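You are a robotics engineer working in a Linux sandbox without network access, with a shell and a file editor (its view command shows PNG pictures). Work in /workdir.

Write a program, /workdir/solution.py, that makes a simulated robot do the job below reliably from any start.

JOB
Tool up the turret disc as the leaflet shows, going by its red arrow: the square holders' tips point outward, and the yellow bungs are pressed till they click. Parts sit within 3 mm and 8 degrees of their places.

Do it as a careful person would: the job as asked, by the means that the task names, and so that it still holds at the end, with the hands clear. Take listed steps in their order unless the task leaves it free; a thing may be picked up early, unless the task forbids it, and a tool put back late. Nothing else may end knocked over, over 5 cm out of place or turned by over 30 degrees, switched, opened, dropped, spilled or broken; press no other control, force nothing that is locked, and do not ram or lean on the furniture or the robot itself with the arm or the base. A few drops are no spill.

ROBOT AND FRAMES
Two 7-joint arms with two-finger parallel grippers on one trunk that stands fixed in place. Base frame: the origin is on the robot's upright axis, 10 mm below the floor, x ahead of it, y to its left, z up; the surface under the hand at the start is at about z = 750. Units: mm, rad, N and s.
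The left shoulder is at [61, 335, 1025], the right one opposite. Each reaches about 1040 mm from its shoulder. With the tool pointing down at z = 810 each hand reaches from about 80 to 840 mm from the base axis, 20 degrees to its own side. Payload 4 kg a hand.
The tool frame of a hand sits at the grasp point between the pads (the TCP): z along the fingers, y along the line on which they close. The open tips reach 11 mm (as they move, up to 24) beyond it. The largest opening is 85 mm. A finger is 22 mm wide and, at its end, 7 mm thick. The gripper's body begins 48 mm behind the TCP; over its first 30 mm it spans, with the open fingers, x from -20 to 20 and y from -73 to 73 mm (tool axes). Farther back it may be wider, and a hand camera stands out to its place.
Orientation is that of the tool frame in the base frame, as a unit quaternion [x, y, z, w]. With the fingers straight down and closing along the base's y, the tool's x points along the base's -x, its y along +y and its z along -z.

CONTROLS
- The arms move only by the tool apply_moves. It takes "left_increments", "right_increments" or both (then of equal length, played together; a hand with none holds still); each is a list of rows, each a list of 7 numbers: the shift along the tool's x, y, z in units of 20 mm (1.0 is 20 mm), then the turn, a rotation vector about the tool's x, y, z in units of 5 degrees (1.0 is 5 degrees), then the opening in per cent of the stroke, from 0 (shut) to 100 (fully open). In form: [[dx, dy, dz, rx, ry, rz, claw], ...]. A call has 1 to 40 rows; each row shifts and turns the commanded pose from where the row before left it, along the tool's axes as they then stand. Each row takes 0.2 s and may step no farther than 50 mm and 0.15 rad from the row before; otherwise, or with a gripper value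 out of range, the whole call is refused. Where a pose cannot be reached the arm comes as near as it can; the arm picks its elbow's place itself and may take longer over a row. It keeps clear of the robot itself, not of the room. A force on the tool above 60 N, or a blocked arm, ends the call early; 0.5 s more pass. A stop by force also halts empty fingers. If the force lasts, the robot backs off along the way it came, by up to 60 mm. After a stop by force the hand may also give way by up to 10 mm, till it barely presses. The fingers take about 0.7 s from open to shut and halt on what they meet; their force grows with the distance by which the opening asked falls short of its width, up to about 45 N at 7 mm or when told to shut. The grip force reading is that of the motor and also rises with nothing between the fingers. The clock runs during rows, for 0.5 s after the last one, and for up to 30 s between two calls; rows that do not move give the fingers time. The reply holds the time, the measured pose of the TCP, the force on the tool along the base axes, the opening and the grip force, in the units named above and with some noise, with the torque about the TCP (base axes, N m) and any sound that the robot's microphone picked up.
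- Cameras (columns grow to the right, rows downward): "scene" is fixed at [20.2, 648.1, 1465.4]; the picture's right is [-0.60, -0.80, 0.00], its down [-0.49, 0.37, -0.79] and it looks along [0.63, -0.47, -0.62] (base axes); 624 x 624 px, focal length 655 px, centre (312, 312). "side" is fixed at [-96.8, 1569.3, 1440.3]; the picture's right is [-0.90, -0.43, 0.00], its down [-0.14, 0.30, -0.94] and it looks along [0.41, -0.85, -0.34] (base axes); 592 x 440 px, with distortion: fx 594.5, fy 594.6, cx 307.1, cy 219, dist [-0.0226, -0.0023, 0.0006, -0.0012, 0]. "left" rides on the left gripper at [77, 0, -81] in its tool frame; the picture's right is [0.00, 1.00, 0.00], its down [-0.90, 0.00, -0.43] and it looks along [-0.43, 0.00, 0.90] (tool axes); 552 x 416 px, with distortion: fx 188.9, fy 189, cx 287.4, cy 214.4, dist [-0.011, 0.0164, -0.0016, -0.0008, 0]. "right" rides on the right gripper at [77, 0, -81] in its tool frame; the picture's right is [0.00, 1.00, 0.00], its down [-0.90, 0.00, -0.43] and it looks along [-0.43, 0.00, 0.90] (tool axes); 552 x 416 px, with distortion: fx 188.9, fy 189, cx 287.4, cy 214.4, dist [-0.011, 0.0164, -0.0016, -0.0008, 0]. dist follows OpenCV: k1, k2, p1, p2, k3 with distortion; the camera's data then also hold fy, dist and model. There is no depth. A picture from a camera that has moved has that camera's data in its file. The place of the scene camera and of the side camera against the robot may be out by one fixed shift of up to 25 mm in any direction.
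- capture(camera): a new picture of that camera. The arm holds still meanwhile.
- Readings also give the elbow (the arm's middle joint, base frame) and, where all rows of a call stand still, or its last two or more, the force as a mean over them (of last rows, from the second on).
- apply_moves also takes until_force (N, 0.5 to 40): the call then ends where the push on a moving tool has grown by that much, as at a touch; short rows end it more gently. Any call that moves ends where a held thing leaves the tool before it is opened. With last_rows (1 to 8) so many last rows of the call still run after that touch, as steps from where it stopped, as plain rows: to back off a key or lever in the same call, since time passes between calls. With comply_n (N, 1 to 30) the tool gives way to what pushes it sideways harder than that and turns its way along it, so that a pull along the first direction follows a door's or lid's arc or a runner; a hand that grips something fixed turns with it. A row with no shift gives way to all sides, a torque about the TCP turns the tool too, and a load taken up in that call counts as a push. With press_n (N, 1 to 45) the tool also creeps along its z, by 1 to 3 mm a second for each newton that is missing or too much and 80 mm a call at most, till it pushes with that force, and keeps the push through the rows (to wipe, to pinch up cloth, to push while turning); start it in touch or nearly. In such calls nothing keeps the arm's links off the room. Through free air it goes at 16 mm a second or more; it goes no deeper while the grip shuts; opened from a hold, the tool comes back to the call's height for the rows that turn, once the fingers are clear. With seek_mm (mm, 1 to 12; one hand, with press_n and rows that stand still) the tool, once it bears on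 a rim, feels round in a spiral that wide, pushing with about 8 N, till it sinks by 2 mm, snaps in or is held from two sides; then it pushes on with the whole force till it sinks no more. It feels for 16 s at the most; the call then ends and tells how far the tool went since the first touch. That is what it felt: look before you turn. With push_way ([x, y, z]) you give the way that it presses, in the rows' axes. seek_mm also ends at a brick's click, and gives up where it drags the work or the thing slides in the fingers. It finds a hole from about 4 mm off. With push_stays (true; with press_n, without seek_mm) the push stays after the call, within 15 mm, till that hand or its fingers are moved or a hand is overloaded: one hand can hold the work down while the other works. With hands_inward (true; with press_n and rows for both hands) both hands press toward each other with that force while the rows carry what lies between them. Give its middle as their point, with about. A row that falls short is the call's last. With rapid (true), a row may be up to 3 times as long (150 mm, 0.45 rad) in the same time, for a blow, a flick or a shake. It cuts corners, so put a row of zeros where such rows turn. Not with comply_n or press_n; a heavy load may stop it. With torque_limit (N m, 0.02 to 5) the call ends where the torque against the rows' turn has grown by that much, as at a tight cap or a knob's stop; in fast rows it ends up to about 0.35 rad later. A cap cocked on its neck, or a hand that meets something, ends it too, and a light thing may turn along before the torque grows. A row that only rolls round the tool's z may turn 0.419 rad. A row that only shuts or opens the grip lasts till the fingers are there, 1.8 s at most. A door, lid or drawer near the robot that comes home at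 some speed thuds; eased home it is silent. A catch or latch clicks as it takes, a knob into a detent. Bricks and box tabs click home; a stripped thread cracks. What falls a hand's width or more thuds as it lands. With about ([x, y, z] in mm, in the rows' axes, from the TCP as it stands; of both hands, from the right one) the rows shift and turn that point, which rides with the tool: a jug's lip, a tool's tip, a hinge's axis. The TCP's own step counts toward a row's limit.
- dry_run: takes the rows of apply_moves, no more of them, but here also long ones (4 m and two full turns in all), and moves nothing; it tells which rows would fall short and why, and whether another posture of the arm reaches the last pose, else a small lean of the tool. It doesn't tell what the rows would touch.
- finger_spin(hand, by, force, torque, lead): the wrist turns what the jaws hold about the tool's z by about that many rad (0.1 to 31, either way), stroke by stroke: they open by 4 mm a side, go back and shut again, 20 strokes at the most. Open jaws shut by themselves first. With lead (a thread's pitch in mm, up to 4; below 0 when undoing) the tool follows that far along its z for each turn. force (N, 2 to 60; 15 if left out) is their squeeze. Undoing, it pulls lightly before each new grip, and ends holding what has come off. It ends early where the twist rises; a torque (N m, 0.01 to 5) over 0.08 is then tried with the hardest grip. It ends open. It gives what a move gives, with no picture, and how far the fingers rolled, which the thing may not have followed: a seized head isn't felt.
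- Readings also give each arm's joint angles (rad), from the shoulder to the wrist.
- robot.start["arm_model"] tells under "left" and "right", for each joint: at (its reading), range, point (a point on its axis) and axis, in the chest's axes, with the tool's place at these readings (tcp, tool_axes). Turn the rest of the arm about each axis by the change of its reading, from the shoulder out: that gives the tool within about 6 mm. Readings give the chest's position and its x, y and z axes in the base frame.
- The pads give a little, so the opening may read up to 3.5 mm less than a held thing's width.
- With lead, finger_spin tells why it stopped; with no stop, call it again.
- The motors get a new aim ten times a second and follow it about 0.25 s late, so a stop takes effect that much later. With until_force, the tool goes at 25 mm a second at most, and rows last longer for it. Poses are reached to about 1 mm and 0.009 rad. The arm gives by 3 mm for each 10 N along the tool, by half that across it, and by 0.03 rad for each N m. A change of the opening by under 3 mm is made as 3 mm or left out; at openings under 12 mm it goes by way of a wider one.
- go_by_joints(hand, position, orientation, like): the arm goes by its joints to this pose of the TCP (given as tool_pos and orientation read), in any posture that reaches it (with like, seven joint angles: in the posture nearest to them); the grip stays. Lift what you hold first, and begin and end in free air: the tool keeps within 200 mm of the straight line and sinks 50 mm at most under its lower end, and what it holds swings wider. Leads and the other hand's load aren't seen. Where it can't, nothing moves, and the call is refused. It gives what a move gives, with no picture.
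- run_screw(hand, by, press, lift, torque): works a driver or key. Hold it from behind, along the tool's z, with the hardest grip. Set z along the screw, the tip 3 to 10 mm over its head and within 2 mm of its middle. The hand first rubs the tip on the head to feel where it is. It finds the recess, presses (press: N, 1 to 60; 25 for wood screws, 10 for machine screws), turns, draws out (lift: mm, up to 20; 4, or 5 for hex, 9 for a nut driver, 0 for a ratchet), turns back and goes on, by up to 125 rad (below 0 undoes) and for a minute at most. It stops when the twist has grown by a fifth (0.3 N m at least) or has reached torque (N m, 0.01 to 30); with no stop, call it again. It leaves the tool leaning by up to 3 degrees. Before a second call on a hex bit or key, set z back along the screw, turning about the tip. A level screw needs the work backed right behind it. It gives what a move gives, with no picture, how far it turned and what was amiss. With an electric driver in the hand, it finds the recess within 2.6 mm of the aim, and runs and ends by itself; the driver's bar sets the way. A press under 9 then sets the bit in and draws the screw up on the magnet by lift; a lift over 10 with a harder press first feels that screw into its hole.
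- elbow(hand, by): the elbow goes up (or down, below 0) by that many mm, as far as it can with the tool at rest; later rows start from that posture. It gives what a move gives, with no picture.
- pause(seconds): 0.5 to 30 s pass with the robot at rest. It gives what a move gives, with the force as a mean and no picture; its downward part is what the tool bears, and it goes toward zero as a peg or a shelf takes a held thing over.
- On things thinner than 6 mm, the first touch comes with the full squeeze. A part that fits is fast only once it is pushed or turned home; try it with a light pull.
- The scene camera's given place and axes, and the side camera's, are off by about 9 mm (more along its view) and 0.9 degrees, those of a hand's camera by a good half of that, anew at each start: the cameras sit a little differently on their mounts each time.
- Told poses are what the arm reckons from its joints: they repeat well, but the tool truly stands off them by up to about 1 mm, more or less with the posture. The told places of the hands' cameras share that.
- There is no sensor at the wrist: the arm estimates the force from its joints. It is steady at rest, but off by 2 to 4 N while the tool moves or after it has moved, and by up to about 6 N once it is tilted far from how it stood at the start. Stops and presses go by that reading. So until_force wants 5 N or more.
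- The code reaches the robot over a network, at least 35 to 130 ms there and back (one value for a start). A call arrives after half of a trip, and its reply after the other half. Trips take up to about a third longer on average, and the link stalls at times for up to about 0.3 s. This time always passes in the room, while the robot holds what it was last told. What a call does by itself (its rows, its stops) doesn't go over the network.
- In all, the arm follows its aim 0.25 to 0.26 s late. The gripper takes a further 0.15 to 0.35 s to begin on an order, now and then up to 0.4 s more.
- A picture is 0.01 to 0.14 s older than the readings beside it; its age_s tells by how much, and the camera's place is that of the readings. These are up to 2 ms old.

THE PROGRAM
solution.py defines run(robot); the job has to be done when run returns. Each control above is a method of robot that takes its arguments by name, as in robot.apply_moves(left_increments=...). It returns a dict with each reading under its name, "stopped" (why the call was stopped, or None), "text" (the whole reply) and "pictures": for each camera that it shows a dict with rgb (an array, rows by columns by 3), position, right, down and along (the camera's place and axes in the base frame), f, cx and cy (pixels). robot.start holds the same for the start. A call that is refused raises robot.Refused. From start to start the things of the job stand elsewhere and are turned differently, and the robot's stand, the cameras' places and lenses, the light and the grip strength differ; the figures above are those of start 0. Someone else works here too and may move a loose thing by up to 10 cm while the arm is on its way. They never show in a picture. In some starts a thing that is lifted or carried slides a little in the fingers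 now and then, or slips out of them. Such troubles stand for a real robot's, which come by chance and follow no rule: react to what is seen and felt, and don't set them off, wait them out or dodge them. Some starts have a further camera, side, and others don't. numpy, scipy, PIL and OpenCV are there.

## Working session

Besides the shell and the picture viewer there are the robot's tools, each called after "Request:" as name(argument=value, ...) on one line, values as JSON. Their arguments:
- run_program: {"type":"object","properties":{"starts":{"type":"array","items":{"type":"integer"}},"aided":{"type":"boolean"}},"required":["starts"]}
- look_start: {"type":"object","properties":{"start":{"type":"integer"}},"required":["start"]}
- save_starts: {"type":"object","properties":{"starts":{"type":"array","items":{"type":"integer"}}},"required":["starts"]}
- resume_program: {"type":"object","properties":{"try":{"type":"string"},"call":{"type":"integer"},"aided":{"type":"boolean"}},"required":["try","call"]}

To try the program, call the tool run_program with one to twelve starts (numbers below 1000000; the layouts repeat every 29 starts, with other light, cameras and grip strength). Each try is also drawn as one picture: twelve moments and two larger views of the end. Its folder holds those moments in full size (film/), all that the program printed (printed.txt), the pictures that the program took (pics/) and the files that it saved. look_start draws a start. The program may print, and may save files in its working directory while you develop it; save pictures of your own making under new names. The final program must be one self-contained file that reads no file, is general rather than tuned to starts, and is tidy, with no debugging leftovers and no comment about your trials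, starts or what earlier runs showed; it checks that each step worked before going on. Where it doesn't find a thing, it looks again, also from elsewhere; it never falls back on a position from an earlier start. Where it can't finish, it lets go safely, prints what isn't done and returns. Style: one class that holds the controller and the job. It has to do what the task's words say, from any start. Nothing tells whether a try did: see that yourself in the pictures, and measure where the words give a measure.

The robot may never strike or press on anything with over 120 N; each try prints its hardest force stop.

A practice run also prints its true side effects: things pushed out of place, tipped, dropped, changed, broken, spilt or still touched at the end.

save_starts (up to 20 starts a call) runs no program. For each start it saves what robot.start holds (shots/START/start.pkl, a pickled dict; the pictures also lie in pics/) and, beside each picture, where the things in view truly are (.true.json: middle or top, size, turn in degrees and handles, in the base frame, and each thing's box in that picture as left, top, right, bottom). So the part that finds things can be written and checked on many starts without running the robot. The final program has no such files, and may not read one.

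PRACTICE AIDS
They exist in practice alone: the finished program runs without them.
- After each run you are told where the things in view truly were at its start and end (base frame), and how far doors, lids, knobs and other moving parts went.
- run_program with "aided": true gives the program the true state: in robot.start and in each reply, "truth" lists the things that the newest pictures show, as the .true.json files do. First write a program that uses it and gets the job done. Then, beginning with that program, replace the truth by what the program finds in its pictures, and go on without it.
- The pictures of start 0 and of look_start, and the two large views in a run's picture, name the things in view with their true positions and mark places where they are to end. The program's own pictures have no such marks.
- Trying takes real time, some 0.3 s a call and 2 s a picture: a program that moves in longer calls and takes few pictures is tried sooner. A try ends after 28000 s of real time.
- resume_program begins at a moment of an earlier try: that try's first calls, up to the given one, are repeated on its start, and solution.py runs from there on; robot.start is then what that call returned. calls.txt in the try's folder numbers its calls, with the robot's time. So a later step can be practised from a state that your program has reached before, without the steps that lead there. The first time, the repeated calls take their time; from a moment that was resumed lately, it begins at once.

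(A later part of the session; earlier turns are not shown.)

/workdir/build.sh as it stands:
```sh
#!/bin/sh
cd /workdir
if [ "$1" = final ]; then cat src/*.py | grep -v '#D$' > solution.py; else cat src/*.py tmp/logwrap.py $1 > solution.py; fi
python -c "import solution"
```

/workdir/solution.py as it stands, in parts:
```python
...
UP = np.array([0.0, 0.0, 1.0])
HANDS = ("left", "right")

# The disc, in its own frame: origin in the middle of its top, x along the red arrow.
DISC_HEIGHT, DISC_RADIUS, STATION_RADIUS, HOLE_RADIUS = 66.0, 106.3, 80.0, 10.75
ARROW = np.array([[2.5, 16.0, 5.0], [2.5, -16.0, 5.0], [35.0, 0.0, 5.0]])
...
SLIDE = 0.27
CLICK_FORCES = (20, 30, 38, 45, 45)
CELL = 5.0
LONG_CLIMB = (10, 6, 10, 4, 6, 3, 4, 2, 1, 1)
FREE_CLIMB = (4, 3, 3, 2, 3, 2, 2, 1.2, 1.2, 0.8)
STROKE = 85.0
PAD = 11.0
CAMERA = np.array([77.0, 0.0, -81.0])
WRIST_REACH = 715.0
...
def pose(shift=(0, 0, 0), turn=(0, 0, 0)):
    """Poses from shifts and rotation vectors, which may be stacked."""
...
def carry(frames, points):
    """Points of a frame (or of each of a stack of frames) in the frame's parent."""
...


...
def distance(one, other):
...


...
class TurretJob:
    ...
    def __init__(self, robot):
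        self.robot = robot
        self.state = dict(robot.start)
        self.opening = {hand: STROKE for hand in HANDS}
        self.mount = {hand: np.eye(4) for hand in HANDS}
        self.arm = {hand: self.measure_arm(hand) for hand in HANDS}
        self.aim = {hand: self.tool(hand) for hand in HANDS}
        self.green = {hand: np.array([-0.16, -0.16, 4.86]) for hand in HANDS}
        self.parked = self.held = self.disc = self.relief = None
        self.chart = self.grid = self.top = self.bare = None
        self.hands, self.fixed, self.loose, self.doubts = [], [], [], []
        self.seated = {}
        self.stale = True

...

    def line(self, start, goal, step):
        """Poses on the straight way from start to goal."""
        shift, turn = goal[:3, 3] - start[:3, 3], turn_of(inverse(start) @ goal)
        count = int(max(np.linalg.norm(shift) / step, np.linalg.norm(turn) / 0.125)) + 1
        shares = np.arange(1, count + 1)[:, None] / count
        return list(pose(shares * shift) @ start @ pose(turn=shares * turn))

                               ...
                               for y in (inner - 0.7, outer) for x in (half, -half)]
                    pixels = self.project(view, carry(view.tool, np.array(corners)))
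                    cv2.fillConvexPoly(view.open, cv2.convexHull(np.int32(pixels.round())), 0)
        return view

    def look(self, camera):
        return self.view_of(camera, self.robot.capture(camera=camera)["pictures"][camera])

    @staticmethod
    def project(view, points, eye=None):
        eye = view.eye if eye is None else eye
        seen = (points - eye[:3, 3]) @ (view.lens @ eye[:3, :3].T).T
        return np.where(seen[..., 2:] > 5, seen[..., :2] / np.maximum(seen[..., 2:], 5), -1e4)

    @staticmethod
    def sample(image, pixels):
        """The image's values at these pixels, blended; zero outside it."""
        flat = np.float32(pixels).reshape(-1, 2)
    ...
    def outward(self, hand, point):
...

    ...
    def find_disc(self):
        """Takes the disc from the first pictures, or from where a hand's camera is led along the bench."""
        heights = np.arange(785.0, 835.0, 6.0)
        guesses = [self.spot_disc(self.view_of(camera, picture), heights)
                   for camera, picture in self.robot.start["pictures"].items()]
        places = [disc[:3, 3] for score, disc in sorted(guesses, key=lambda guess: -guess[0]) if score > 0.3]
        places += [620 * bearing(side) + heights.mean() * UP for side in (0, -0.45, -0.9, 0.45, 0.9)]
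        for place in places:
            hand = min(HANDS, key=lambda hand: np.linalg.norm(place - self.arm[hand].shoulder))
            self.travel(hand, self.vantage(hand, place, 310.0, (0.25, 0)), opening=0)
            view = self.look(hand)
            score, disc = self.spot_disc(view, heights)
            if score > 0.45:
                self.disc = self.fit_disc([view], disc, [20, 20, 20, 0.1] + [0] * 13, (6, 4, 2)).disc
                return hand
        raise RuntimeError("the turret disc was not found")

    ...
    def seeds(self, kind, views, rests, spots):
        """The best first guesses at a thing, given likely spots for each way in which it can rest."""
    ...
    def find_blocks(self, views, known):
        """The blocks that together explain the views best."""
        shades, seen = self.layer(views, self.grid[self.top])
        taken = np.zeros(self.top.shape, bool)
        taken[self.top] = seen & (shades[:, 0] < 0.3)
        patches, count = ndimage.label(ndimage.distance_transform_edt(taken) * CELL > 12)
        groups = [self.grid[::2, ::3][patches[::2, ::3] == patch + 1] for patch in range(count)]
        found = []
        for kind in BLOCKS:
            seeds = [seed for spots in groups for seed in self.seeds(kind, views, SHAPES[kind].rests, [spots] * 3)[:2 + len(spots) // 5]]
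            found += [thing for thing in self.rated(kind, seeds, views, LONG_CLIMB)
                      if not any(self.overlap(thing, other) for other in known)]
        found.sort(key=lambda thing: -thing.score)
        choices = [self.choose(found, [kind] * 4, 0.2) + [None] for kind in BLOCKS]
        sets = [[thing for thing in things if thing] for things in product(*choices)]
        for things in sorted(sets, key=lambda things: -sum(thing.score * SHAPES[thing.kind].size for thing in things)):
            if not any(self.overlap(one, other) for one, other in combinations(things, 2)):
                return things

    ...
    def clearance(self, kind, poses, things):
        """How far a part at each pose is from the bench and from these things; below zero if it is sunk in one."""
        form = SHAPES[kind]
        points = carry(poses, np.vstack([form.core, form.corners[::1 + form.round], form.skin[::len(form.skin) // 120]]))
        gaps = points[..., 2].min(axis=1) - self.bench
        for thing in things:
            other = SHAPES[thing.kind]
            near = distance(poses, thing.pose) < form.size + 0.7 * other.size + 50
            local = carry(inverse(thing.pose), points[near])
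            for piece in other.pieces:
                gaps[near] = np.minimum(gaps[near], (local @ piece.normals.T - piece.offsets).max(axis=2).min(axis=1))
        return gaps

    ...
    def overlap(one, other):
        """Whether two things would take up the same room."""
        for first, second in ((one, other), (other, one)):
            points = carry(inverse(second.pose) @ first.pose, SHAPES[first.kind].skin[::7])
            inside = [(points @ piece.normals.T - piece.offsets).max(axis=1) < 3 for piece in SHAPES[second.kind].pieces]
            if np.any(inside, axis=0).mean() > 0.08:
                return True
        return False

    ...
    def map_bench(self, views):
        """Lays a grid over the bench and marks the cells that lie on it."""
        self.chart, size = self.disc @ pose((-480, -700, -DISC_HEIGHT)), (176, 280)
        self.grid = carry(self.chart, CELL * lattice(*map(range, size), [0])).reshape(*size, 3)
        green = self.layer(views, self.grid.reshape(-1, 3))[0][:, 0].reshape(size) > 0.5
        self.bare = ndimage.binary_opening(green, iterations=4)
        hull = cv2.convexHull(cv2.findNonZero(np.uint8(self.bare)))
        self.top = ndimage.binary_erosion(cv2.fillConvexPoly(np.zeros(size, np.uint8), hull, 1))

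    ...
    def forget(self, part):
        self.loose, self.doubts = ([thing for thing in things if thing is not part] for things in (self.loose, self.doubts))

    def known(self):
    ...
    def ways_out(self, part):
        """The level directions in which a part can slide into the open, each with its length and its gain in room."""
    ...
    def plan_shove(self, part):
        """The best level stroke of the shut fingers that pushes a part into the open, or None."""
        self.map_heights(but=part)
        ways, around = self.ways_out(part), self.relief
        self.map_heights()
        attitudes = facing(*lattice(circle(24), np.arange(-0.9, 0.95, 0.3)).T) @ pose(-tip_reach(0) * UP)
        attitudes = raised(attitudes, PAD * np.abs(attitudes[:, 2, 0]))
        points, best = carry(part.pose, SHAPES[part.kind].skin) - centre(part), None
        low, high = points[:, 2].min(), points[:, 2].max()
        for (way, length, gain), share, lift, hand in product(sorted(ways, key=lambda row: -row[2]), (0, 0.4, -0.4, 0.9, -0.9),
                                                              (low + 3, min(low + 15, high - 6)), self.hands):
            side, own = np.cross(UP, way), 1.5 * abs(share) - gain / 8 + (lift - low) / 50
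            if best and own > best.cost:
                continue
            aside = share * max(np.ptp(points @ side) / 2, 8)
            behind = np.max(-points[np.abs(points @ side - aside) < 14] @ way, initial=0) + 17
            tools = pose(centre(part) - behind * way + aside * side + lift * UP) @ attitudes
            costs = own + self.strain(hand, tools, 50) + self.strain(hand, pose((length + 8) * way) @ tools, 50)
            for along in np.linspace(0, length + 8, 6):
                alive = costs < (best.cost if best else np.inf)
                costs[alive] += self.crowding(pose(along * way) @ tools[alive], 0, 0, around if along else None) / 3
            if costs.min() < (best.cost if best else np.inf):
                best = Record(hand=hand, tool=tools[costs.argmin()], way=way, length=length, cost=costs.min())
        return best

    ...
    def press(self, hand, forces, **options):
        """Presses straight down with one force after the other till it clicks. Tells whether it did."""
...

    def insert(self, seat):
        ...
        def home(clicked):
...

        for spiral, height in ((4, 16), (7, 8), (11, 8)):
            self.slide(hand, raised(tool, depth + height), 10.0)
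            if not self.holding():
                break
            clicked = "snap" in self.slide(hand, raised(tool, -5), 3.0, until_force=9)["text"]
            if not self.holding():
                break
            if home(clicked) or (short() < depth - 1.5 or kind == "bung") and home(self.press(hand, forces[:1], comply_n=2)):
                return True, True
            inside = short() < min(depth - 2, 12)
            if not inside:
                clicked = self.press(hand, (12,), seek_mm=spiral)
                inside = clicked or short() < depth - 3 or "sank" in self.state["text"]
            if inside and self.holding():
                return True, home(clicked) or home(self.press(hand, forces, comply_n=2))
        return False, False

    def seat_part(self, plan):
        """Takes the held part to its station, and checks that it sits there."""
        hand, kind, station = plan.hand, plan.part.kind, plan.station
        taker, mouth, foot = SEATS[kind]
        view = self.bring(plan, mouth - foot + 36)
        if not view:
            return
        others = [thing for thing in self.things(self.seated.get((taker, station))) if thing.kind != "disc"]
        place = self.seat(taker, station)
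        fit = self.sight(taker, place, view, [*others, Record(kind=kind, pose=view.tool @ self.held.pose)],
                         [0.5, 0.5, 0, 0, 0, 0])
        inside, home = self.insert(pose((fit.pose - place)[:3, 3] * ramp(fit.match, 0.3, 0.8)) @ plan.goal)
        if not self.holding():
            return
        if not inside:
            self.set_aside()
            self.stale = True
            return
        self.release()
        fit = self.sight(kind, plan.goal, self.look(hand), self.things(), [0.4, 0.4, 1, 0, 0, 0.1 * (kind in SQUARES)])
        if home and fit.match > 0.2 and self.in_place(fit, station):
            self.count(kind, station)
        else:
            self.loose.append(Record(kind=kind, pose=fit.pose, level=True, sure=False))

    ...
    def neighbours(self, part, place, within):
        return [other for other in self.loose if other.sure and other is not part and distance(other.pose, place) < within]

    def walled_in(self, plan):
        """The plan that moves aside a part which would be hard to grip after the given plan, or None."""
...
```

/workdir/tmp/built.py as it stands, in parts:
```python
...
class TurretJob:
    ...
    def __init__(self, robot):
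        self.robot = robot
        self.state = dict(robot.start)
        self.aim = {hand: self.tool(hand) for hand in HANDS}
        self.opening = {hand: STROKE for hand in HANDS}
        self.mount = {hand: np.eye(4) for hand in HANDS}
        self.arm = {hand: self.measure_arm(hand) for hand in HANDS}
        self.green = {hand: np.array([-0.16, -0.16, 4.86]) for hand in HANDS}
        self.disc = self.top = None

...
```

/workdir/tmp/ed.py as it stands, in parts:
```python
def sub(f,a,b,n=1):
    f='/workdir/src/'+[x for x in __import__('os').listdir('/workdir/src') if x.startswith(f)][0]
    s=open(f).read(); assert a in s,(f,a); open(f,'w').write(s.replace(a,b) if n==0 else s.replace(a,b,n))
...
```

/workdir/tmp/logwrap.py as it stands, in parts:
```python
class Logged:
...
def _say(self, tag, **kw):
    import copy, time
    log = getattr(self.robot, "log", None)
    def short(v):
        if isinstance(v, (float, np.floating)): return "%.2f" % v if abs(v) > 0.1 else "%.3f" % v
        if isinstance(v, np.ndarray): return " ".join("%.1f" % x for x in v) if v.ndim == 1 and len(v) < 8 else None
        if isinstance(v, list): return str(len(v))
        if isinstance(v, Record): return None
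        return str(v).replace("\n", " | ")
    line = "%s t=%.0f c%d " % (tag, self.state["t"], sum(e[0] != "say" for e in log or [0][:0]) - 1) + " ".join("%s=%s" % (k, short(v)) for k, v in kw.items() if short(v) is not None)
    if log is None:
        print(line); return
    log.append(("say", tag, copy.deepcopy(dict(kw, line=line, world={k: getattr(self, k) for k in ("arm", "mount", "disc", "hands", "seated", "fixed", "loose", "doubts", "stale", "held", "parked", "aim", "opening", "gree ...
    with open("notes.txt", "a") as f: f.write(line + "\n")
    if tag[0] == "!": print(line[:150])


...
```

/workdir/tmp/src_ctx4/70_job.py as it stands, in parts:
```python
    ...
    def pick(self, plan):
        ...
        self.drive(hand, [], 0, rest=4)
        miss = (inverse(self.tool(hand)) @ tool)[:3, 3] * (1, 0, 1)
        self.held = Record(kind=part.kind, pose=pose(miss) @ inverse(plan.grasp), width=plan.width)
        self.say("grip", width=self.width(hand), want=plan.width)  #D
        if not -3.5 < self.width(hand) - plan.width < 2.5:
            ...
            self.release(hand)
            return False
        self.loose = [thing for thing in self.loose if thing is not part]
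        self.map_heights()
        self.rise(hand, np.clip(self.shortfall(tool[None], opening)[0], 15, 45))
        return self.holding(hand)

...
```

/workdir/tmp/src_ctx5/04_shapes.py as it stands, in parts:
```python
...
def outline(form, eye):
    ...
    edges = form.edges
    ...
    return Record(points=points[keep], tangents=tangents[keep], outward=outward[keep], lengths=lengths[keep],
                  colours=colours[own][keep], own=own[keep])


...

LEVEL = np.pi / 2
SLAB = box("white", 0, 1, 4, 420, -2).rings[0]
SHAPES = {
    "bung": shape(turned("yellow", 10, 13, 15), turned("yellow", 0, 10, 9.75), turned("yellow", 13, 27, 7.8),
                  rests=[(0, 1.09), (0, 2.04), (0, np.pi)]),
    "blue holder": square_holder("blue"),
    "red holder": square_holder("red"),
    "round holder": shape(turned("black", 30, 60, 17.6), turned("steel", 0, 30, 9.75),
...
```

```bash
cd /workdir/tmp && cat > e3.py <<'E'
from ed import *
import re
sub('40','''            seeds = [seed for spots in groups for seed in self.seeds(kind, views, SHAPES[kind].rests, [spots] * 3)[:2 + len(spots) // 5]]
''','''            seeds = [seed for spots in groups
                     for seed in self.seeds(kind, views, SHAPES[kind].rests, [spots] * 3)[:2 + len(spots) // 5]]
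''')
sub('40','''        points = carry(poses, np.vstack([form.core, form.corners[::1 + form.round], form.skin[::len(form.skin) // 120]]))
''','''        sparse = np.vstack([form.core, form.corners[::1 + form.round], form.skin[::len(form.skin) // 120]])
        points = carry(poses, sparse)
''')
sub('40','''            inside = [(points @ piece.normals.T - piece.offsets).max(axis=1) < 3 for piece in SHAPES[second.kind].pieces]
            if np.any(inside, axis=0).mean() > 0.08:
''','''            gaps = [(points @ piece.normals.T - piece.offsets).max(axis=1) for piece in SHAPES[second.kind].pieces]
            if np.mean(np.min(gaps, axis=0) < 3) > 0.08:
''')
sub('40','''        self.bare = ndimage.binary_opening(green, iterations=4)
        hull = cv2.convexHull(cv2.findNonZero(np.uint8(self.bare)))
''','''        hull = cv2.convexHull(cv2.findNonZero(np.uint8(ndimage.binary_opening(green, iterations=4))))
''')
sub('08',"self.top = self.bare = None","self.top = None")
sub('50','''        self.loose, self.doubts = ([thing for thing in things if thing is not part] for things in (self.loose, self.doubts))
''','''        self.loose = [thing for thing in self.loose if thing is not part]
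        self.doubts = [thing for thing in self.doubts if thing is not part]
''')
sub('60','''        ways, around = self.ways_out(part), self.relief
''','''        ways, around = sorted(self.ways_out(part), key=lambda row: -row[2]), self.relief
''')
sub('60','''        low, high = points[:, 2].min(), points[:, 2].max()
        for (way, length, gain), share, lift, hand in product(sorted(ways, key=lambda row: -row[2]), (0, 0.4, -0.4, 0.9, -0.9),
                                                              (low + 3, min(low + 15, high - 6)), self.hands):
''','''        low = points[:, 2].min()
        lifts = (low + 3, min(low + 15, points[:, 2].max() - 6))
        for (way, length, gain), share, lift, hand in product(ways, (0, 0.4, -0.4, 0.9, -0.9), lifts, self.hands):
''')
sub('70','''            if home(clicked) or (short() < depth - 1.5 or kind == "bung") and home(self.press(hand, forces[:1], comply_n=2)):
''','''            entered = short() < depth - 1.5 or kind == "bung"
            if home(clicked) or entered and home(self.press(hand, forces[:1], comply_n=2)):
''')
sub('70','''        return [other for other in self.loose if other.sure and other is not part and distance(other.pose, place) < within]
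''','''        return [other for other in self.loose
                if other.sure and other is not part and distance(other.pose, place) < within]
''')
sub('04',", own=own[keep])",")")
sub('04',"LEVEL = np.pi / 2\n","")
sub('00','HANDS = (','LEVEL = np.pi / 2\nHANDS = (')
sub('10','    def line(self, start, goal, step):','    @staticmethod\n    def line(start, goal, step):')
sub('00','''CLICK_FORCES = (20, 30, 38, 45, 45)
CELL = 5.0
LONG_CLIMB''','''CLICK_FORCES = (20, 30, 38, 45, 45)

# The size of a cell of the bench's grid, and the falling step lengths of two searches for a pose.
CELL = 5.0
LONG_CLIMB''')
sub('00','''STROKE = 85.0
PAD = 11.0
''','''
# The gripper's stroke, half a pad's width, the camera's place on the hand, and the wrist's reach from the shoulder.
STROKE = 85.0
PAD = 11.0
''')
docs={('10','measure_arm'):"The lengths and axes of an arm, with room for the corrections that calibration finds.",
('10','note'):"Takes in the readings of a reply.",
('10','slide'):"Moves the tool straight to the goal.",
('10','lifted'):"The tool pose raised to at least this height, leaning as the arm needs it to.",
('40','rated'):"Things at the best poses near these guesses, each with its score.",
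('60','seat'):"The pose of a part that sits in a station, its x pointing outward.",
('70','in_place'):"Whether a part sits in a station within these limits.",
('70','work'):"Does the leaflet's steps in their order, clears the hands and tells what is left undone."}
for (f,n),d in docs.items():
    import glob
    p=glob.glob('/workdir/src/'+f+'*')[0]; s=open(p).read()
    s,k=re.subn(r'(    def %s\(.*\n)'%n,lambda m:m.group(1)+'        """%s"""\n'%d,s); assert k==1,n
    open(p,'w').write(s)
p='/workdir/src/04_shapes.py'; s=open(p).read().rstrip('\n')+'\n'; open(p,'w').write(s)
sub('30','heights = np.arange(785.0, 835.0, 6.0)','heights = ROUGH_BENCH + DISC_HEIGHT + np.arange(-31.0, 20.0, 6.0)')
sub('00','HANDS = ("left", "right")\n','HANDS = ("left", "right")\n# The height near which the bench is sought.\nROUGH_BENCH = 750.0\n')
E
python e3.py; sed -i 's/self.top, self.bare)/self.top, None)/' logwrap.py; cd ..; ./build.sh final && awk 'length>120{print FNR": "$0}' solution.py; python tmp/lint.py | head -3; grep -n "#" solution.py; tail -8 solution.py
```

```text
unused def __init__
no doc: ['unit', 'dot', 'inverse', 'raised', 'distance', 'turn_of', 'angle', 'bearing', 'circle', 'ramp', 'lattice', 'turned', 'box', 'centre', 'square_holder', 'block', 'run', '__init__', 'width', 'reachable', 'look', 'project', 'on_plane', 'bench', 'outward', 'on_grid', 'find_leaflet', 'things', 'forget', 'known', 'relief_cells', 'park', 'nearest_hand', 'look_closely', 'rise', 'release', 'count', 'grip_cost', 'neighbours', 'on_disc']
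18:# The height near which the bench is sought.
21:# The disc, in its own frame: origin in the middle of its top, x along the red arrow.
25:# Strong colours as hue, spread of hue and least saturation, all against the grey of the fingers.
32:# Where the holes lie along each block.
35:# The leaflet's panels in their order: which part goes to which station. Station 1 is at the arrow's tip.
42:# For each part: what takes it, and how high that thing's mouth and the seated part's foot are over the disc.
47:# The share of its length by which a part may slide down between the pads.
51:# The size of a cell of the bench's grid, and the falling step lengths of two searches for a pose.
56:# The gripper's stroke, half a pad's width, the camera's place on the hand, and the wrist's reach from the shoulder.
61:# The palm and what is mounted on a hand, as boxes in the tool's frame.
64:# Gaps between the hand and the things around it. Each level names the gaps of the pads, the links and the body.
363:    # ------------------------------------------------------------------ arms
515:    # -------------------------------------------------------------- pictures
587:    # -------------------------------------------------------------- the disc
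726:    # -------------------------------------------------------------- the things on the bench
1055:    # -------------------------------------------------------------- moving among the things
1254:    # -------------------------------------------------------------- planning
1401:    # -------------------------------------------------------------- handling
1613:    # -------------------------------------------------------------- the job
            self.park(hand)
        for kind, station in STEPS:
            if (kind, station) not in self.seated:
                print(f"Not done: the {kind} of station {station} is not in place.")


def run(robot):
    TurretJob(robot).work()
```

```bash
cd /workdir && ./build.sh
```

```text
(no output)
```

Request:
run_program(starts=[66,68,69,70,71,72,73,74,75,76,77,78], aided=true)

```text
start 66: the program ran to its end; ended at 1055 s after 437 calls; force stops 0; side effects: none; picture: runs/023_start66/film.png
truly, at the start (base frame, mm): roughing holder middle [635.0, 311.0, 763.0], turned 94.0 degrees; finishing holder middle [573.0, 101.0, 771.0], turned 148.0 degrees; round holder middle [778.0, 246.0, 764.0], turned 63.0 degrees; reducing sleeve middle [777.0, -137.0, 751.0], turned -155.0 degrees; coated drill middle [620.0, -343.0, 789.0], turned -114.0 degrees; round holder middle [710.0, 113.0, 764.0], turned -147.0 degrees; reducing sleeve middle [546.0, -266.0, 751.0], turned -163.0 degrees; countersink middle [511.0, -125.0, 771.0], turned 166.0 degrees; round holder middle [815.0, -52.0, 772.0], turned -88.0 degrees; reducing sleeve middle [696.0, -292.0, 751.0], turned 0.0 degrees; reamer middle [576.0, -444.0, 794.0], turned -114.0 degrees; station bung middle [493.0, -206.0, 748.0], turned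 -1.0 degrees; station bung middle [623.0, -238.0, 748.0], turned 127.0 degrees; station bung middle [446.0, -338.0, 748.0], turned 147.0 degrees; drill block middle [598.0, -393.0, 749.0], turned -114.0 degrees; short nylon block middle [601.0, 125.0, 753.0], turned -122.0 degrees
truly, at the end (base frame, mm): roughing holder middle [572.0, -69.0, 799.0], turned 167.0 degrees; finishing holder middle [750.0, -110.0, 799.0], turned -13.0 degrees; round holder middle [680.0, -12.0, 800.0], turned 40.0 degrees; reducing sleeve middle [594.0, -132.0, 823.0], turned -121.0 degrees; coated drill middle [594.0, -132.0, 854.0], turned -90.0 degrees; round holder middle [594.0, -132.0, 800.0], turned 171.0 degrees; reducing sleeve middle [703.0, -157.0, 823.0], turned -154.0 degrees; countersink middle [703.0, -157.0, 841.0], turned 148.0 degrees; round holder middle [703.0, -157.0, 800.0], turned -71.0 degrees; reducing sleeve middle [680.0, -12.0, 823.0], turned 33.0 degrees; reamer middle [680.0, -12.0, 859.0], turned -73.0 degrees; station bung middle [643.0, -168.0, 805.0], turned 64.0 degrees; station bung middle [729.0, -48.0, 804.0], turned 88.0 degrees; station bung middle [619.0, -22.0, 804.0], turned 175.0 degrees; drill block middle [598.0, -393.0, 749.0], turned -114.0 degrees
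!aside t=367 c159 kind=sleeve later=inf
!lost t=446 c185 kind=blue holder width=0.000 z=52.63
!seek t=553 c232 kind=blue holder off=-0.6 0.6 1.9 clicked=False stop=): it sank and be
!unsure t=622 c262 kind=round holder score=0.41 match=0.66 shift=0.1 -0.2 -0.5 home=False
!seek t=882 c369 kind=reamer off=1.4 0.6 16.9 clicked=False stop=
!unsure t=889 c373 kind=reamer score=0.12 match=0.43 shift=0.0 0.0 -0.1 home=False
!end t=1055 c437

start 68: the program ran to its end; ended at 622 s after 264 calls; force stops 0; side effects: none; picture: runs/023_start68/film.png
truly, at the start (base frame, mm): roughing holder middle [523.0, 118.0, 777.0], turned -102.0 degrees; finishing holder middle [445.0, 124.0, 777.0], turned -139.0 degrees; round holder middle [641.0, 413.0, 778.0], turned -60.0 degrees; reducing sleeve middle [628.0, -306.0, 765.0], turned -108.0 degrees; coated drill middle [765.0, -121.0, 803.0], turned -102.0 degrees; round holder middle [743.0, 228.0, 786.0], turned -89.0 degrees; reducing sleeve middle [547.0, -242.0, 765.0], turned 100.0 degrees; countersink middle [784.0, 99.0, 785.0], turned -171.0 degrees; round holder middle [641.0, 157.0, 778.0], turned -94.0 degrees; reducing sleeve middle [610.0, -158.0, 765.0], turned 128.0 degrees; reamer middle [742.0, -229.0, 808.0], turned -102.0 degrees; station bung middle [449.0, -123.0, 762.0], turned 25.0 degrees; station bung middle [419.0, -247.0, 762.0], turned 68.0 degrees; station bung middle [443.0, -318.0, 762.0], turned 9.0 degrees; short nylon block middle [523.0, 249.0, 814.0], turned 120.0 degrees; long nylon block middle [743.0, 228.0, 767.0], turned -89.0 degrees
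truly, at the end (base frame, mm): roughing holder middle [531.0, -1.0, 813.0], turned -179.0 degrees; finishing holder middle [714.0, 2.0, 813.0], turned 1.0 degrees; round holder middle [567.0, -57.0, 814.0], turned -111.0 degrees; reducing sleeve middle [567.0, -56.0, 837.0], turned -75.0 degrees; coated drill middle [567.0, -56.0, 868.0], turned -91.0 degrees; round holder middle [681.0, -55.0, 814.0], turned -152.0 degrees; reducing sleeve middle [681.0, -55.0, 837.0], turned 112.0 degrees; countersink middle [681.0, -55.0, 855.0], turned -180.0 degrees; round holder middle [621.0, 81.0, 814.0], turned -74.0 degrees; reducing sleeve middle [621.0, 80.0, 837.0], turned 129.0 degrees; reamer middle [621.0, 80.0, 873.0], turned -72.0 degrees; station bung middle [624.0, -79.0, 818.0], turned 86.0 degrees; station bung middle [678.0, 58.0, 818.0], turned 91.0 degrees; station bung middle [565.0, 56.0, 818.0], turned 23.0 degrees; short nylon block middle [523.0, 249.0, 814.0], turned 120.0 degrees
!end t=622 c264

start 69: the program ran to its end; ended at 533 s after 245 calls; force stops 0; side effects: none; picture: runs/023_start69/film.png
truly, at the start (base frame, mm): roughing holder middle [102.0, 630.0, 768.0], turned -17.0 degrees; finishing holder middle [308.0, 507.0, 768.0], turned -60.0 degrees; round holder middle [182.0, 811.0, 769.0], turned 112.0 degrees; reducing sleeve middle [674.0, 425.0, 756.0], turned 96.0 degrees; coated drill middle [654.0, 314.0, 794.0], turned -30.0 degrees; round holder middle [318.0, 705.0, 777.0], turned -38.0 degrees; reducing sleeve middle [787.0, 382.0, 756.0], turned -166.0 degrees; countersink middle [493.0, 338.0, 776.0], turned -80.0 degrees; round holder middle [373.0, 662.0, 777.0], turned -38.0 degrees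; reducing sleeve middle [633.0, 499.0, 756.0], turned 32.0 degrees; reamer middle [750.0, 259.0, 799.0], turned -30.0 degrees; station bung middle [598.0, 413.0, 752.0], turned -12.0 degrees; station bung middle [537.0, 309.0, 752.0], turned -56.0 degrees; station bung middle [514.0, 209.0, 752.0], turned -48.0 degrees; short nylon block middle [238.0, 615.0, 758.0], turned -43.0 degrees; long nylon block middle [318.0, 705.0, 758.0], turned -38.0 degrees
truly, at the end (base frame, mm): roughing holder middle [424.0, 448.0, 804.0], turned -133.0 degrees; finishing holder middle [549.0, 582.0, 804.0], turned 47.0 degrees; round holder middle [489.0, 435.0, 805.0], turned 39.0 degrees; reducing sleeve middle [489.0, 435.0, 828.0], turned 107.0 degrees; coated drill middle [489.0, 434.0, 859.0], turned -3.0 degrees; round holder middle [566.0, 518.0, 805.0], turned -125.0 degrees; reducing sleeve middle [428.0, 569.0, 828.0], turned -143.0 degrees; countersink middle [566.0, 518.0, 846.0], turned -64.0 degrees; round holder middle [428.0, 569.0, 805.0], turned -46.0 degrees; reducing sleeve middle [566.0, 518.0, 828.0], turned 26.0 degrees; reamer middle [428.0, 569.0, 864.0], turned 7.0 degrees; station bung middle [406.0, 512.0, 809.0], turned 19.0 degrees; station bung middle [483.0, 595.0, 809.0], turned 67.0 degrees; station bung middle [545.0, 461.0, 809.0], turned -81.0 degrees; long nylon block middle [318.0, 705.0, 758.0], turned -38.0 degrees; short nylon block middle [238.0, 615.0, 758.0], turned -43.0 degrees
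!end t=533 c245

start 70: the program ran to its end; ended at 606 s after 262 calls; force stops 0; side effects: none; picture: runs/023_start70/film.png
truly, at the start (base frame, mm): roughing holder middle [435.0, 180.0, 776.0], turned -72.0 degrees; finishing holder middle [514.0, 30.0, 776.0], turned -176.0 degrees; round holder middle [488.0, 352.0, 777.0], turned -53.0 degrees; reducing sleeve middle [569.0, -230.0, 764.0], turned 26.0 degrees; coated drill middle [799.0, -181.0, 802.0], turned -75.0 degrees; round holder middle [742.0, 261.0, 785.0], turned -85.0 degrees; reducing sleeve middle [506.0, -238.0, 764.0], turned 142.0 degrees; countersink middle [841.0, -86.0, 784.0], turned 117.0 degrees; round holder middle [637.0, 150.0, 777.0], turned -161.0 degrees; reducing sleeve middle [558.0, -140.0, 764.0], turned 102.0 degrees; reamer middle [827.0, -287.0, 807.0], turned -75.0 degrees; station bung middle [728.0, -217.0, 761.0], turned 170.0 degrees; station bung middle [548.0, -289.0, 761.0], turned -168.0 degrees; station bung middle [575.0, -414.0, 761.0], turned -52.0 degrees; short nylon block middle [521.0, 184.0, 766.0], turned -81.0 degrees
truly, at the end (base frame, mm): roughing holder middle [565.0, -62.0, 812.0], turned -171.0 degrees; finishing holder middle [746.0, -32.0, 812.0], turned 10.0 degrees; round holder middle [642.0, 32.0, 813.0], turned -73.0 degrees; reducing sleeve middle [721.0, -93.0, 836.0], turned 34.0 degrees; coated drill middle [609.0, -112.0, 867.0], turned -65.0 degrees; round holder middle [721.0, -93.0, 813.0], turned -147.0 degrees; reducing sleeve middle [609.0, -112.0, 836.0], turned 158.0 degrees; countersink middle [721.0, -93.0, 854.0], turned 125.0 degrees; round holder middle [609.0, -112.0, 813.0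], turned -179.0 degrees; reducing sleeve middle [642.0, 32.0, 836.0], turned 85.0 degrees; reamer middle [642.0, 32.0, 872.0], turned -47.0 degrees; station bung middle [669.0, -126.0, 817.0], turned -179.0 degrees; station bung middle [590.0, 0.0, 817.0], turned 139.0 degrees; station bung middle [702.0, 18.0, 817.0], turned -8.0 degrees
!end t=606 c262

start 71: the program ran to its end; ended at 815 s after 348 calls; force stops 0; side effects: none; picture: runs/023_start71/film.png
truly, at the start (base frame, mm): roughing holder middle [605.0, 73.0, 773.0], turned 169.0 degrees; finishing holder middle [481.0, -27.0, 765.0], turned 104.0 degrees; round holder middle [672.0, 170.0, 766.0], turned -128.0 degrees; reducing sleeve middle [461.0, -202.0, 753.0], turned 154.0 degrees; coated drill middle [674.0, -444.0, 790.0], turned -96.0 degrees; round holder middle [694.0, 70.0, 766.0], turned -3.0 degrees; reducing sleeve middle [570.0, -510.0, 753.0], turned 92.0 degrees; countersink middle [771.0, -423.0, 773.0], turned 9.0 degrees; round holder middle [663.0, -63.0, 766.0], turned 18.0 degrees; reducing sleeve middle [715.0, -645.0, 753.0], turned -156.0 degrees; reamer middle [662.0, -553.0, 796.0], turned -96.0 degrees; station bung middle [463.0, -293.0, 749.0], turned -104.0 degrees; station bung middle [562.0, -412.0, 749.0], turned -74.0 degrees; station bung middle [445.0, -469.0, 749.0], turned 179.0 degrees; short nylon block middle [609.0, 36.0, 755.0], turned -101.0 degrees; drill block middle [668.0, -499.0, 751.0], turned -96.0 degrees
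truly, at the end (base frame, mm): roughing holder middle [554.0, -204.0, 801.0], turned 169.0 degrees; finishing holder middle [734.0, -238.0, 801.0], turned -10.0 degrees; round holder middle [659.0, -142.0, 802.0], turned -158.0 degrees; reducing sleeve middle [578.0, -267.0, 825.0], turned 132.0 degrees; coated drill middle [578.0, -266.0, 855.0], turned -85.0 degrees; round holder middle [690.0, -287.0, 802.0], turned 6.0 degrees; reducing sleeve middle [690.0, -287.0, 825.0], turned 81.0 degrees; countersink middle [690.0, -287.0, 843.0], turned 21.0 degrees; round holder middle [578.0, -266.0, 802.0], turned 51.0 degrees; reducing sleeve middle [659.0, -142.0, 825.0], turned -111.0 degrees; reamer middle [659.0, -143.0, 861.0], turned -52.0 degrees; station bung middle [599.0, -155.0, 805.0], turned -94.0 degrees; station bung middle [710.0, -176.0, 805.0], turned -50.0 degrees; station bung middle [629.0, -300.0, 805.0], turned -157.0 degrees; drill block middle [668.0, -499.0, 751.0], turned -96.0 degrees
!wide t=678 c293 kind=drill old=0.49 new=0.53
!seek t=703 c302 kind=drill off=-2.7 -1.5 -5.1 clicked=False stop=): it sank and be
!seek t=755 c327 kind=reamer off=-0.2 -0.2 -0.1 clicked=False stop=): it sank and be
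!end t=815 c348

start 72: the program ran to its end; ended at 741 s after 312 calls; force stops 0; side effects: none; picture: runs/023_start72/film.png
truly, at the start (base frame, mm): roughing holder middle [533.0, 356.0, 763.0], turned -159.0 degrees; finishing holder middle [376.0, 329.0, 763.0], turned 123.0 degrees; round holder middle [615.0, 524.0, 772.0], turned -85.0 degrees; reducing sleeve middle [658.0, 306.0, 751.0], turned 11.0 degrees; coated drill middle [742.0, -28.0, 788.0], turned -69.0 degrees; round holder middle [621.0, 454.0, 772.0], turned -85.0 degrees; reducing sleeve middle [442.0, -3.0, 751.0], turned 158.0 degrees; countersink middle [848.0, -170.0, 771.0], turned 6.0 degrees; round holder middle [627.0, 384.0, 772.0], turned -85.0 degrees; reducing sleeve middle [652.0, -78.0, 751.0], turned 154.0 degrees; reamer middle [780.0, -131.0, 794.0], turned -69.0 degrees; station bung middle [575.0, 14.0, 747.0], turned 149.0 degrees; station bung middle [652.0, -205.0, 747.0], turned 179.0 degrees; station bung middle [599.0, -160.0, 747.0], turned -98.0 degrees; short nylon block middle [446.0, 385.0, 799.0], turned 75.0 degrees; long nylon block middle [621.0, 454.0, 753.0], turned -85.0 degrees
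truly, at the end (base frame, mm): roughing holder middle [508.0, 143.0, 799.0], turned -167.0 degrees; finishing holder middle [686.0, 186.0, 799.0], turned 13.0 degrees; round holder middle [578.0, 242.0, 800.0], turned -114.0 degrees; reducing sleeve middle [665.0, 123.0, 823.0], turned -38.0 degrees; coated drill middle [556.0, 96.0, 853.0], turned -76.0 degrees; round holder middle [555.0, 96.0, 800.0], turned -124.0 degrees; reducing sleeve middle [556.0, 96.0, 823.0], turned 165.0 degrees; countersink middle [665.0, 123.0, 841.0], turned 49.0 degrees; round holder middle [665.0, 123.0, 800.0], turned -159.0 degrees; reducing sleeve middle [578.0, 242.0, 823.0], turned 172.0 degrees; reamer middle [578.0, 242.0, 859.0], turned -43.0 degrees; station bung middle [639.0, 233.0, 803.0], turned 153.0 degrees; station bung middle [616.0, 87.0, 803.0], turned -93.0 degrees; station bung middle [529.0, 206.0, 803.0], turned -90.0 degrees; short nylon block middle [446.0, 385.0, 799.0], turned 75.0 degrees; long nylon block middle [621.0, 454.0, 753.0], turned -85.0 degrees
!end t=741 c312

start 73: the program ran to its end; ended at 582 s after 243 calls; force stops 0; side effects: none; picture: runs/023_start73/film.png
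truly, at the start (base frame, mm): roughing holder middle [617.0, -233.0, 767.0], turned -83.0 degrees; finishing holder middle [469.0, -372.0, 767.0], turned -2.0 degrees; round holder middle [746.0, -364.0, 768.0], turned 33.0 degrees; reducing sleeve middle [554.0, -666.0, 755.0], turned 52.0 degrees; coated drill middle [290.0, -710.0, 793.0], turned -138.0 degrees; round holder middle [677.0, -592.0, 776.0], turned -150.0 degrees; reducing sleeve middle [321.0, -630.0, 755.0], turned -106.0 degrees; countersink middle [355.0, -459.0, 775.0], turned 39.0 degrees; round holder middle [607.0, -480.0, 768.0], turned -161.0 degrees; reducing sleeve middle [418.0, -721.0, 755.0], turned -63.0 degrees; reamer middle [208.0, -784.0, 798.0], turned -138.0 degrees; station bung middle [211.0, -528.0, 752.0], turned -1.0 degrees; station bung middle [214.0, -628.0, 752.0], turned -122.0 degrees; station bung middle [119.0, -589.0, 752.0], turned 160.0 degrees; drill block middle [249.0, -747.0, 753.0], turned -138.0 degrees; short nylon block middle [604.0, -350.0, 757.0], turned -147.0 degrees
truly, at the end (base frame, mm): roughing holder middle [397.0, -491.0, 803.0], turned 123.0 degrees; finishing holder middle [498.0, -644.0, 803.0], turned -57.0 degrees; round holder middle [515.0, -523.0, 804.0], turned 20.0 degrees; reducing sleeve middle [515.0, -523.0, 827.0], turned 74.0 degrees; coated drill middle [370.0, -552.0, 858.0], turned -119.0 degrees; round holder middle [432.0, -645.0, 804.0], turned -131.0 degrees; reducing sleeve middle [432.0, -645.0, 827.0], turned -169.0 degrees; countersink middle [432.0, -645.0, 845.0], turned 20.0 degrees; round holder middle [369.0, -552.0, 804.0], turned -132.0 degrees; reducing sleeve middle [370.0, -552.0, 827.0], turned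 -49.0 degrees; reamer middle [515.0, -523.0, 863.0], turned -77.0 degrees; station bung middle [526.0, -583.0, 808.0], turned 41.0 degrees; station bung middle [381.0, -611.0, 808.0], turned -106.0 degrees; station bung middle [464.0, -489.0, 808.0], turned -37.0 degrees; drill block middle [250.0, -746.0, 753.0], turned -138.0 degrees; long nylon block middle [677.0, -592.0, 757.0], turned -150.0 degrees
!seek t=510 c221 kind=reamer off=-0.7 0.5 -0.8 clicked=False stop=
!end t=582 c243

start 74: the program ran to its end; ended at 723 s after 298 calls; force stops 0; side effects: none; picture: runs/023_start74/film.png
truly, at the start (base frame, mm): roughing holder middle [576.0, 383.0, 769.0], turned 65.0 degrees; finishing holder middle [632.0, 271.0, 777.0], turned 156.0 degrees; round holder middle [711.0, 448.0, 770.0], turned 96.0 degrees; reducing sleeve middle [445.0, -274.0, 757.0], turned 43.0 degrees; coated drill middle [723.0, -164.0, 795.0], turned -97.0 degrees; round holder middle [790.0, 354.0, 778.0], turned -92.0 degrees; reducing sleeve middle [617.0, -384.0, 757.0], turned -7.0 degrees; countersink middle [746.0, -105.0, 777.0], turned 125.0 degrees; round holder middle [684.0, 172.0, 770.0], turned 24.0 degrees; reducing sleeve middle [452.0, -194.0, 757.0], turned -2.0 degrees; reamer middle [710.0, -273.0, 800.0], turned -97.0 degrees; station bung middle [531.0, 15.0, 754.0], turned 72.0 degrees; station bung middle [611.0, -131.0, 754.0], turned 154.0 degrees; station bung middle [553.0, -196.0, 754.0], turned 170.0 degrees; drill block middle [716.0, -219.0, 755.0], turned -97.0 degrees
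truly, at the end (base frame, mm): roughing holder middle [581.0, 60.0, 805.0], turned 172.0 degrees; finishing holder middle [761.0, 33.0, 805.0], turned -9.0 degrees; round holder middle [607.0, -1.0, 806.0], turned 25.0 degrees; reducing sleeve middle [719.0, -18.0, 829.0], turned 80.0 degrees; coated drill middle [606.0, -1.0, 860.0], turned -70.0 degrees; round holder middle [719.0, -18.0, 806.0], turned -163.0 degrees; reducing sleeve middle [682.0, 125.0, 829.0], turned 28.0 degrees; countersink middle [719.0, -18.0, 847.0], turned 127.0 degrees; round holder middle [683.0, 125.0, 806.0], turned 88.0 degrees; reducing sleeve middle [607.0, -1.0, 829.0], turned 16.0 degrees; reamer middle [682.0, 125.0, 865.0], turned -63.0 degrees; station bung middle [623.0, 110.0, 810.0], turned 12.0 degrees; station bung middle [735.0, 94.0, 810.0], turned 175.0 degrees; station bung middle [659.0, -33.0, 810.0], turned -122.0 degrees
!top t=299 c124 kind=bung off=-1.0 0.1 0.2 clicked=False
!end t=723 c298

start 75: the program ran to its end; ended at 1010 s after 411 calls; force stops 0; side effects: none; picture: runs/023_start75/film.png
truly, at the start (base frame, mm): roughing holder middle [536.0, 332.0, 780.0], turned -173.0 degrees; finishing holder middle [471.0, 269.0, 772.0], turned -99.0 degrees; round holder middle [554.0, 414.0, 773.0], turned 86.0 degrees; reducing sleeve middle [627.0, -103.0, 760.0], turned 66.0 degrees; coated drill middle [773.0, -149.0, 797.0], turned -114.0 degrees; round holder middle [627.0, 337.0, 773.0], turned -148.0 degrees; reducing sleeve middle [680.0, -92.0, 760.0], turned -155.0 degrees; countersink middle [848.0, -101.0, 780.0], turned -66.0 degrees; round holder middle [796.0, 132.0, 773.0], turned -7.0 degrees; reducing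 sleeve middle [625.0, -250.0, 760.0], turned -144.0 degrees; reamer middle [729.0, -249.0, 803.0], turned -114.0 degrees; station bung middle [532.0, -41.0, 756.0], turned -4.0 degrees; station bung middle [560.0, -242.0, 756.0], turned 35.0 degrees; station bung middle [543.0, -319.0, 756.0], turned 173.0 degrees; short nylon block middle [551.0, 298.0, 762.0], turned -83.0 degrees; long nylon block middle [707.0, 342.0, 762.0], turned -83.0 degrees
truly, at the end (base frame, mm): roughing holder middle [584.0, 50.0, 808.0], turned -174.0 degrees; finishing holder middle [766.0, 72.0, 808.0], turned 7.0 degrees; round holder middle [666.0, 141.0, 809.0], turned 120.0 degrees; reducing sleeve middle [626.0, -2.0, 832.0], turned 81.0 degrees; coated drill middle [626.0, -2.0, 862.0], turned -85.0 degrees; round holder middle [625.0, -2.0, 809.0], turned 176.0 degrees; reducing sleeve middle [666.0, 141.0, 832.0], turned -68.0 degrees; countersink middle [738.0, 11.0, 850.0], turned -58.0 degrees; round holder middle [738.0, 11.0, 809.0], turned -65.0 degrees; reducing sleeve middle [738.0, 11.0, 832.0], turned -134.0 degrees; reamer middle [666.0, 141.0, 868.0], turned -77.0 degrees; station bung middle [724.0, 124.0, 812.0], turned 11.0 degrees; station bung middle [612.0, 111.0, 813.0], turned 10.0 degrees; station bung middle [684.0, -18.0, 812.0], turned -89.0 degrees; short nylon block middle [551.0, 298.0, 762.0], turned -83.0 degrees
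!slid t=337 c137 kind=red holder shift=-1.1 -7.6
!seek t=346 c140 kind=red holder off=2.2 0.2 3.0 clicked=False stop=: it sank and bea
!unsure t=354 c144 kind=red holder score=0.16 match=0.83 shift=-0.0 -0.2 0.3 home=False
!lost t=423 c171 kind=round holder width=0.000 z=52.68
!lost t=701 c285 kind=sleeve width=0.000 z=71.24
!end t=1010 c411

start 76: the program ran to its end; ended at 688 s after 288 calls; force stops 0; side effects: none; picture: runs/023_start76/film.png
truly, at the start (base frame, mm): roughing holder middle [632.0, 322.0, 769.0], turned -174.0 degrees; finishing holder middle [650.0, 145.0, 777.0], turned -179.0 degrees; round holder middle [643.0, 418.0, 770.0], turned -55.0 degrees; reducing sleeve middle [563.0, -154.0, 757.0], turned 67.0 degrees; coated drill middle [668.0, -194.0, 794.0], turned -93.0 degrees; round holder middle [766.0, 215.0, 770.0], turned 134.0 degrees; reducing sleeve middle [555.0, -23.0, 757.0], turned 39.0 degrees; countersink middle [758.0, -197.0, 777.0], turned 82.0 degrees; round holder middle [845.0, 184.0, 778.0], turned -122.0 degrees; reducing sleeve middle [480.0, -347.0, 757.0], turned 63.0 degrees; reamer middle [661.0, -304.0, 800.0], turned -93.0 degrees; station bung middle [450.0, -125.0, 753.0], turned 89.0 degrees; station bung middle [512.0, -108.0, 753.0], turned -59.0 degrees; station bung middle [543.0, -244.0, 753.0], turned 119.0 degrees; drill block middle [664.0, -249.0, 755.0], turned -93.0 degrees; short nylon block middle [661.0, 180.0, 759.0], turned -89.0 degrees
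truly, at the end (base frame, mm): roughing holder middle [599.0, 11.0, 805.0], turned 166.0 degrees; finishing holder middle [776.0, -34.0, 805.0], turned -14.0 degrees; round holder middle [618.0, -52.0, 806.0], turned -119.0 degrees; reducing sleeve middle [618.0, -52.0, 829.0], turned 80.0 degrees; coated drill middle [618.0, -52.0, 859.0], turned -74.0 degrees; round holder middle [728.0, -81.0, 806.0], turned 70.0 degrees; reducing sleeve middle [707.0, 66.0, 829.0], turned -12.0 degrees; countersink middle [728.0, -81.0, 847.0], turned 91.0 degrees; round holder middle [707.0, 66.0, 806.0], turned 154.0 degrees; reducing sleeve middle [728.0, -81.0, 829.0], turned 93.0 degrees; reamer middle [707.0, 67.0, 865.0], turned -71.0 degrees; station bung middle [646.0, 57.0, 809.0], turned 81.0 degrees; station bung middle [756.0, 29.0, 809.0], turned -45.0 degrees; station bung middle [667.0, -89.0, 809.0], turned -179.0 degrees
!joints t=0 c0 
!end t=688 c288

start 77: the program ran to its end; ended at 696 s after 310 calls; force stops 0; side effects: none; picture: runs/023_start77/film.png
truly, at the start (base frame, mm): roughing holder middle [443.0, 352.0, 764.0], turned -171.0 degrees; finishing holder middle [442.0, 202.0, 764.0], turned -125.0 degrees; round holder middle [641.0, 298.0, 765.0], turned 4.0 degrees; reducing sleeve middle [476.0, -201.0, 752.0], turned 51.0 degrees; coated drill middle [696.0, -173.0, 790.0], turned -88.0 degrees; round holder middle [744.0, 328.0, 773.0], turned -74.0 degrees; reducing sleeve middle [793.0, 48.0, 752.0], turned 59.0 degrees; countersink middle [710.0, -370.0, 772.0], turned 142.0 degrees; round holder middle [608.0, 197.0, 765.0], turned -178.0 degrees; reducing sleeve middle [619.0, -276.0, 752.0],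 turned -114.0 degrees; reamer middle [699.0, -283.0, 795.0], turned -88.0 degrees; station bung middle [535.0, -174.0, 749.0], turned -88.0 degrees; station bung middle [453.0, -53.0, 749.0], turned 92.0 degrees; station bung middle [546.0, -349.0, 749.0], turned -121.0 degrees; short nylon block middle [541.0, 278.0, 754.0], turned -92.0 degrees; drill block middle [698.0, -228.0, 750.0], turned -88.0 degrees
truly, at the end (base frame, mm): roughing holder middle [537.0, 28.0, 800.0], turned 178.0 degrees; finishing holder middle [720.0, 22.0, 800.0], turned -2.0 degrees; round holder middle [683.0, -33.0, 801.0], turned -69.0 degrees; reducing sleeve middle [570.0, -29.0, 824.0], turned 70.0 degrees; coated drill middle [570.0, -29.0, 855.0], turned -77.0 degrees; round holder middle [631.0, 105.0, 801.0], turned -93.0 degrees; reducing sleeve middle [630.0, 105.0, 824.0], turned 66.0 degrees; countersink middle [683.0, -33.0, 842.0], turned 171.0 degrees; round holder middle [570.0, -29.0, 801.0], turned 148.0 degrees; reducing sleeve middle [683.0, -33.0, 824.0], turned -86.0 degrees; reamer middle [630.0, 105.0, 860.0], turned -53.0 degrees; station bung middle [687.0, 80.0, 806.0], turned -53.0 degrees; station bung middle [626.0, -55.0, 805.0], turned 110.0 degrees; station bung middle [574.0, 83.0, 805.0], turned -61.0 degrees; short nylon block middle [541.0, 278.0, 754.0], turned -92.0 degrees
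!end t=696 c310

start 78: the program ran to its end; ended at 601 s after 262 calls; force stops 0; side effects: none; picture: runs/023_start78/film.png
truly, at the start (base frame, mm): roughing holder middle [500.0, 318.0, 782.0], turned -178.0 degrees; finishing holder middle [630.0, 216.0, 774.0], turned 65.0 degrees; round holder middle [728.0, 420.0, 783.0], turned -87.0 degrees; reducing sleeve middle [584.0, -161.0, 762.0], turned -71.0 degrees; coated drill middle [727.0, -168.0, 799.0], turned -109.0 degrees; round holder middle [823.0, 265.0, 775.0], turned -146.0 degrees; reducing sleeve middle [794.0, -331.0, 762.0], turned -53.0 degrees; countersink middle [749.0, -107.0, 782.0], turned 75.0 degrees; round holder middle [725.0, 193.0, 775.0], turned 18.0 degrees; reducing sleeve middle [486.0, -327.0, 762.0], turned 121.0 degrees; reamer middle [691.0, -272.0, 805.0], turned -109.0 degrees; station bung middle [527.0, -76.0, 758.0], turned 55.0 degrees; station bung middle [508.0, -268.0, 758.0], turned -75.0 degrees; station bung middle [560.0, -269.0, 758.0], turned 93.0 degrees; short nylon block middle [513.0, 283.0, 764.0], turned -88.0 degrees; drill block middle [709.0, -220.0, 760.0], turned -109.0 degrees
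truly, at the end (base frame, mm): roughing holder middle [571.0, 56.0, 810.0], turned 180.0 degrees; finishing holder middle [754.0, 55.0, 810.0], turned 0.0 degrees; round holder middle [605.0, -1.0, 811.0], turned -143.0 degrees; reducing sleeve middle [605.0, -1.0, 834.0], turned -56.0 degrees; coated drill middle [606.0, -2.0, 864.0], turned -86.0 degrees; round holder middle [719.0, -2.0, 811.0], turned 141.0 degrees; reducing sleeve middle [719.0, -2.0, 834.0], turned -26.0 degrees; countersink middle [719.0, -2.0, 852.0], turned 90.0 degrees; round holder middle [663.0, 135.0, 811.0], turned -26.0 degrees; reducing sleeve middle [663.0, 135.0, 834.0], turned -151.0 degrees; reamer middle [663.0, 135.0, 870.0], turned -65.0 degrees; station bung middle [662.0, -25.0, 814.0], turned 8.0 degrees; station bung middle [719.0, 111.0, 814.0], turned -9.0 degrees; station bung middle [606.0, 112.0, 814.0], turned 67.0 degrees; short nylon block middle [513.0, 283.0, 764.0], turned -87.0 degrees
!joints t=0 c0 
!end t=601 c262
```

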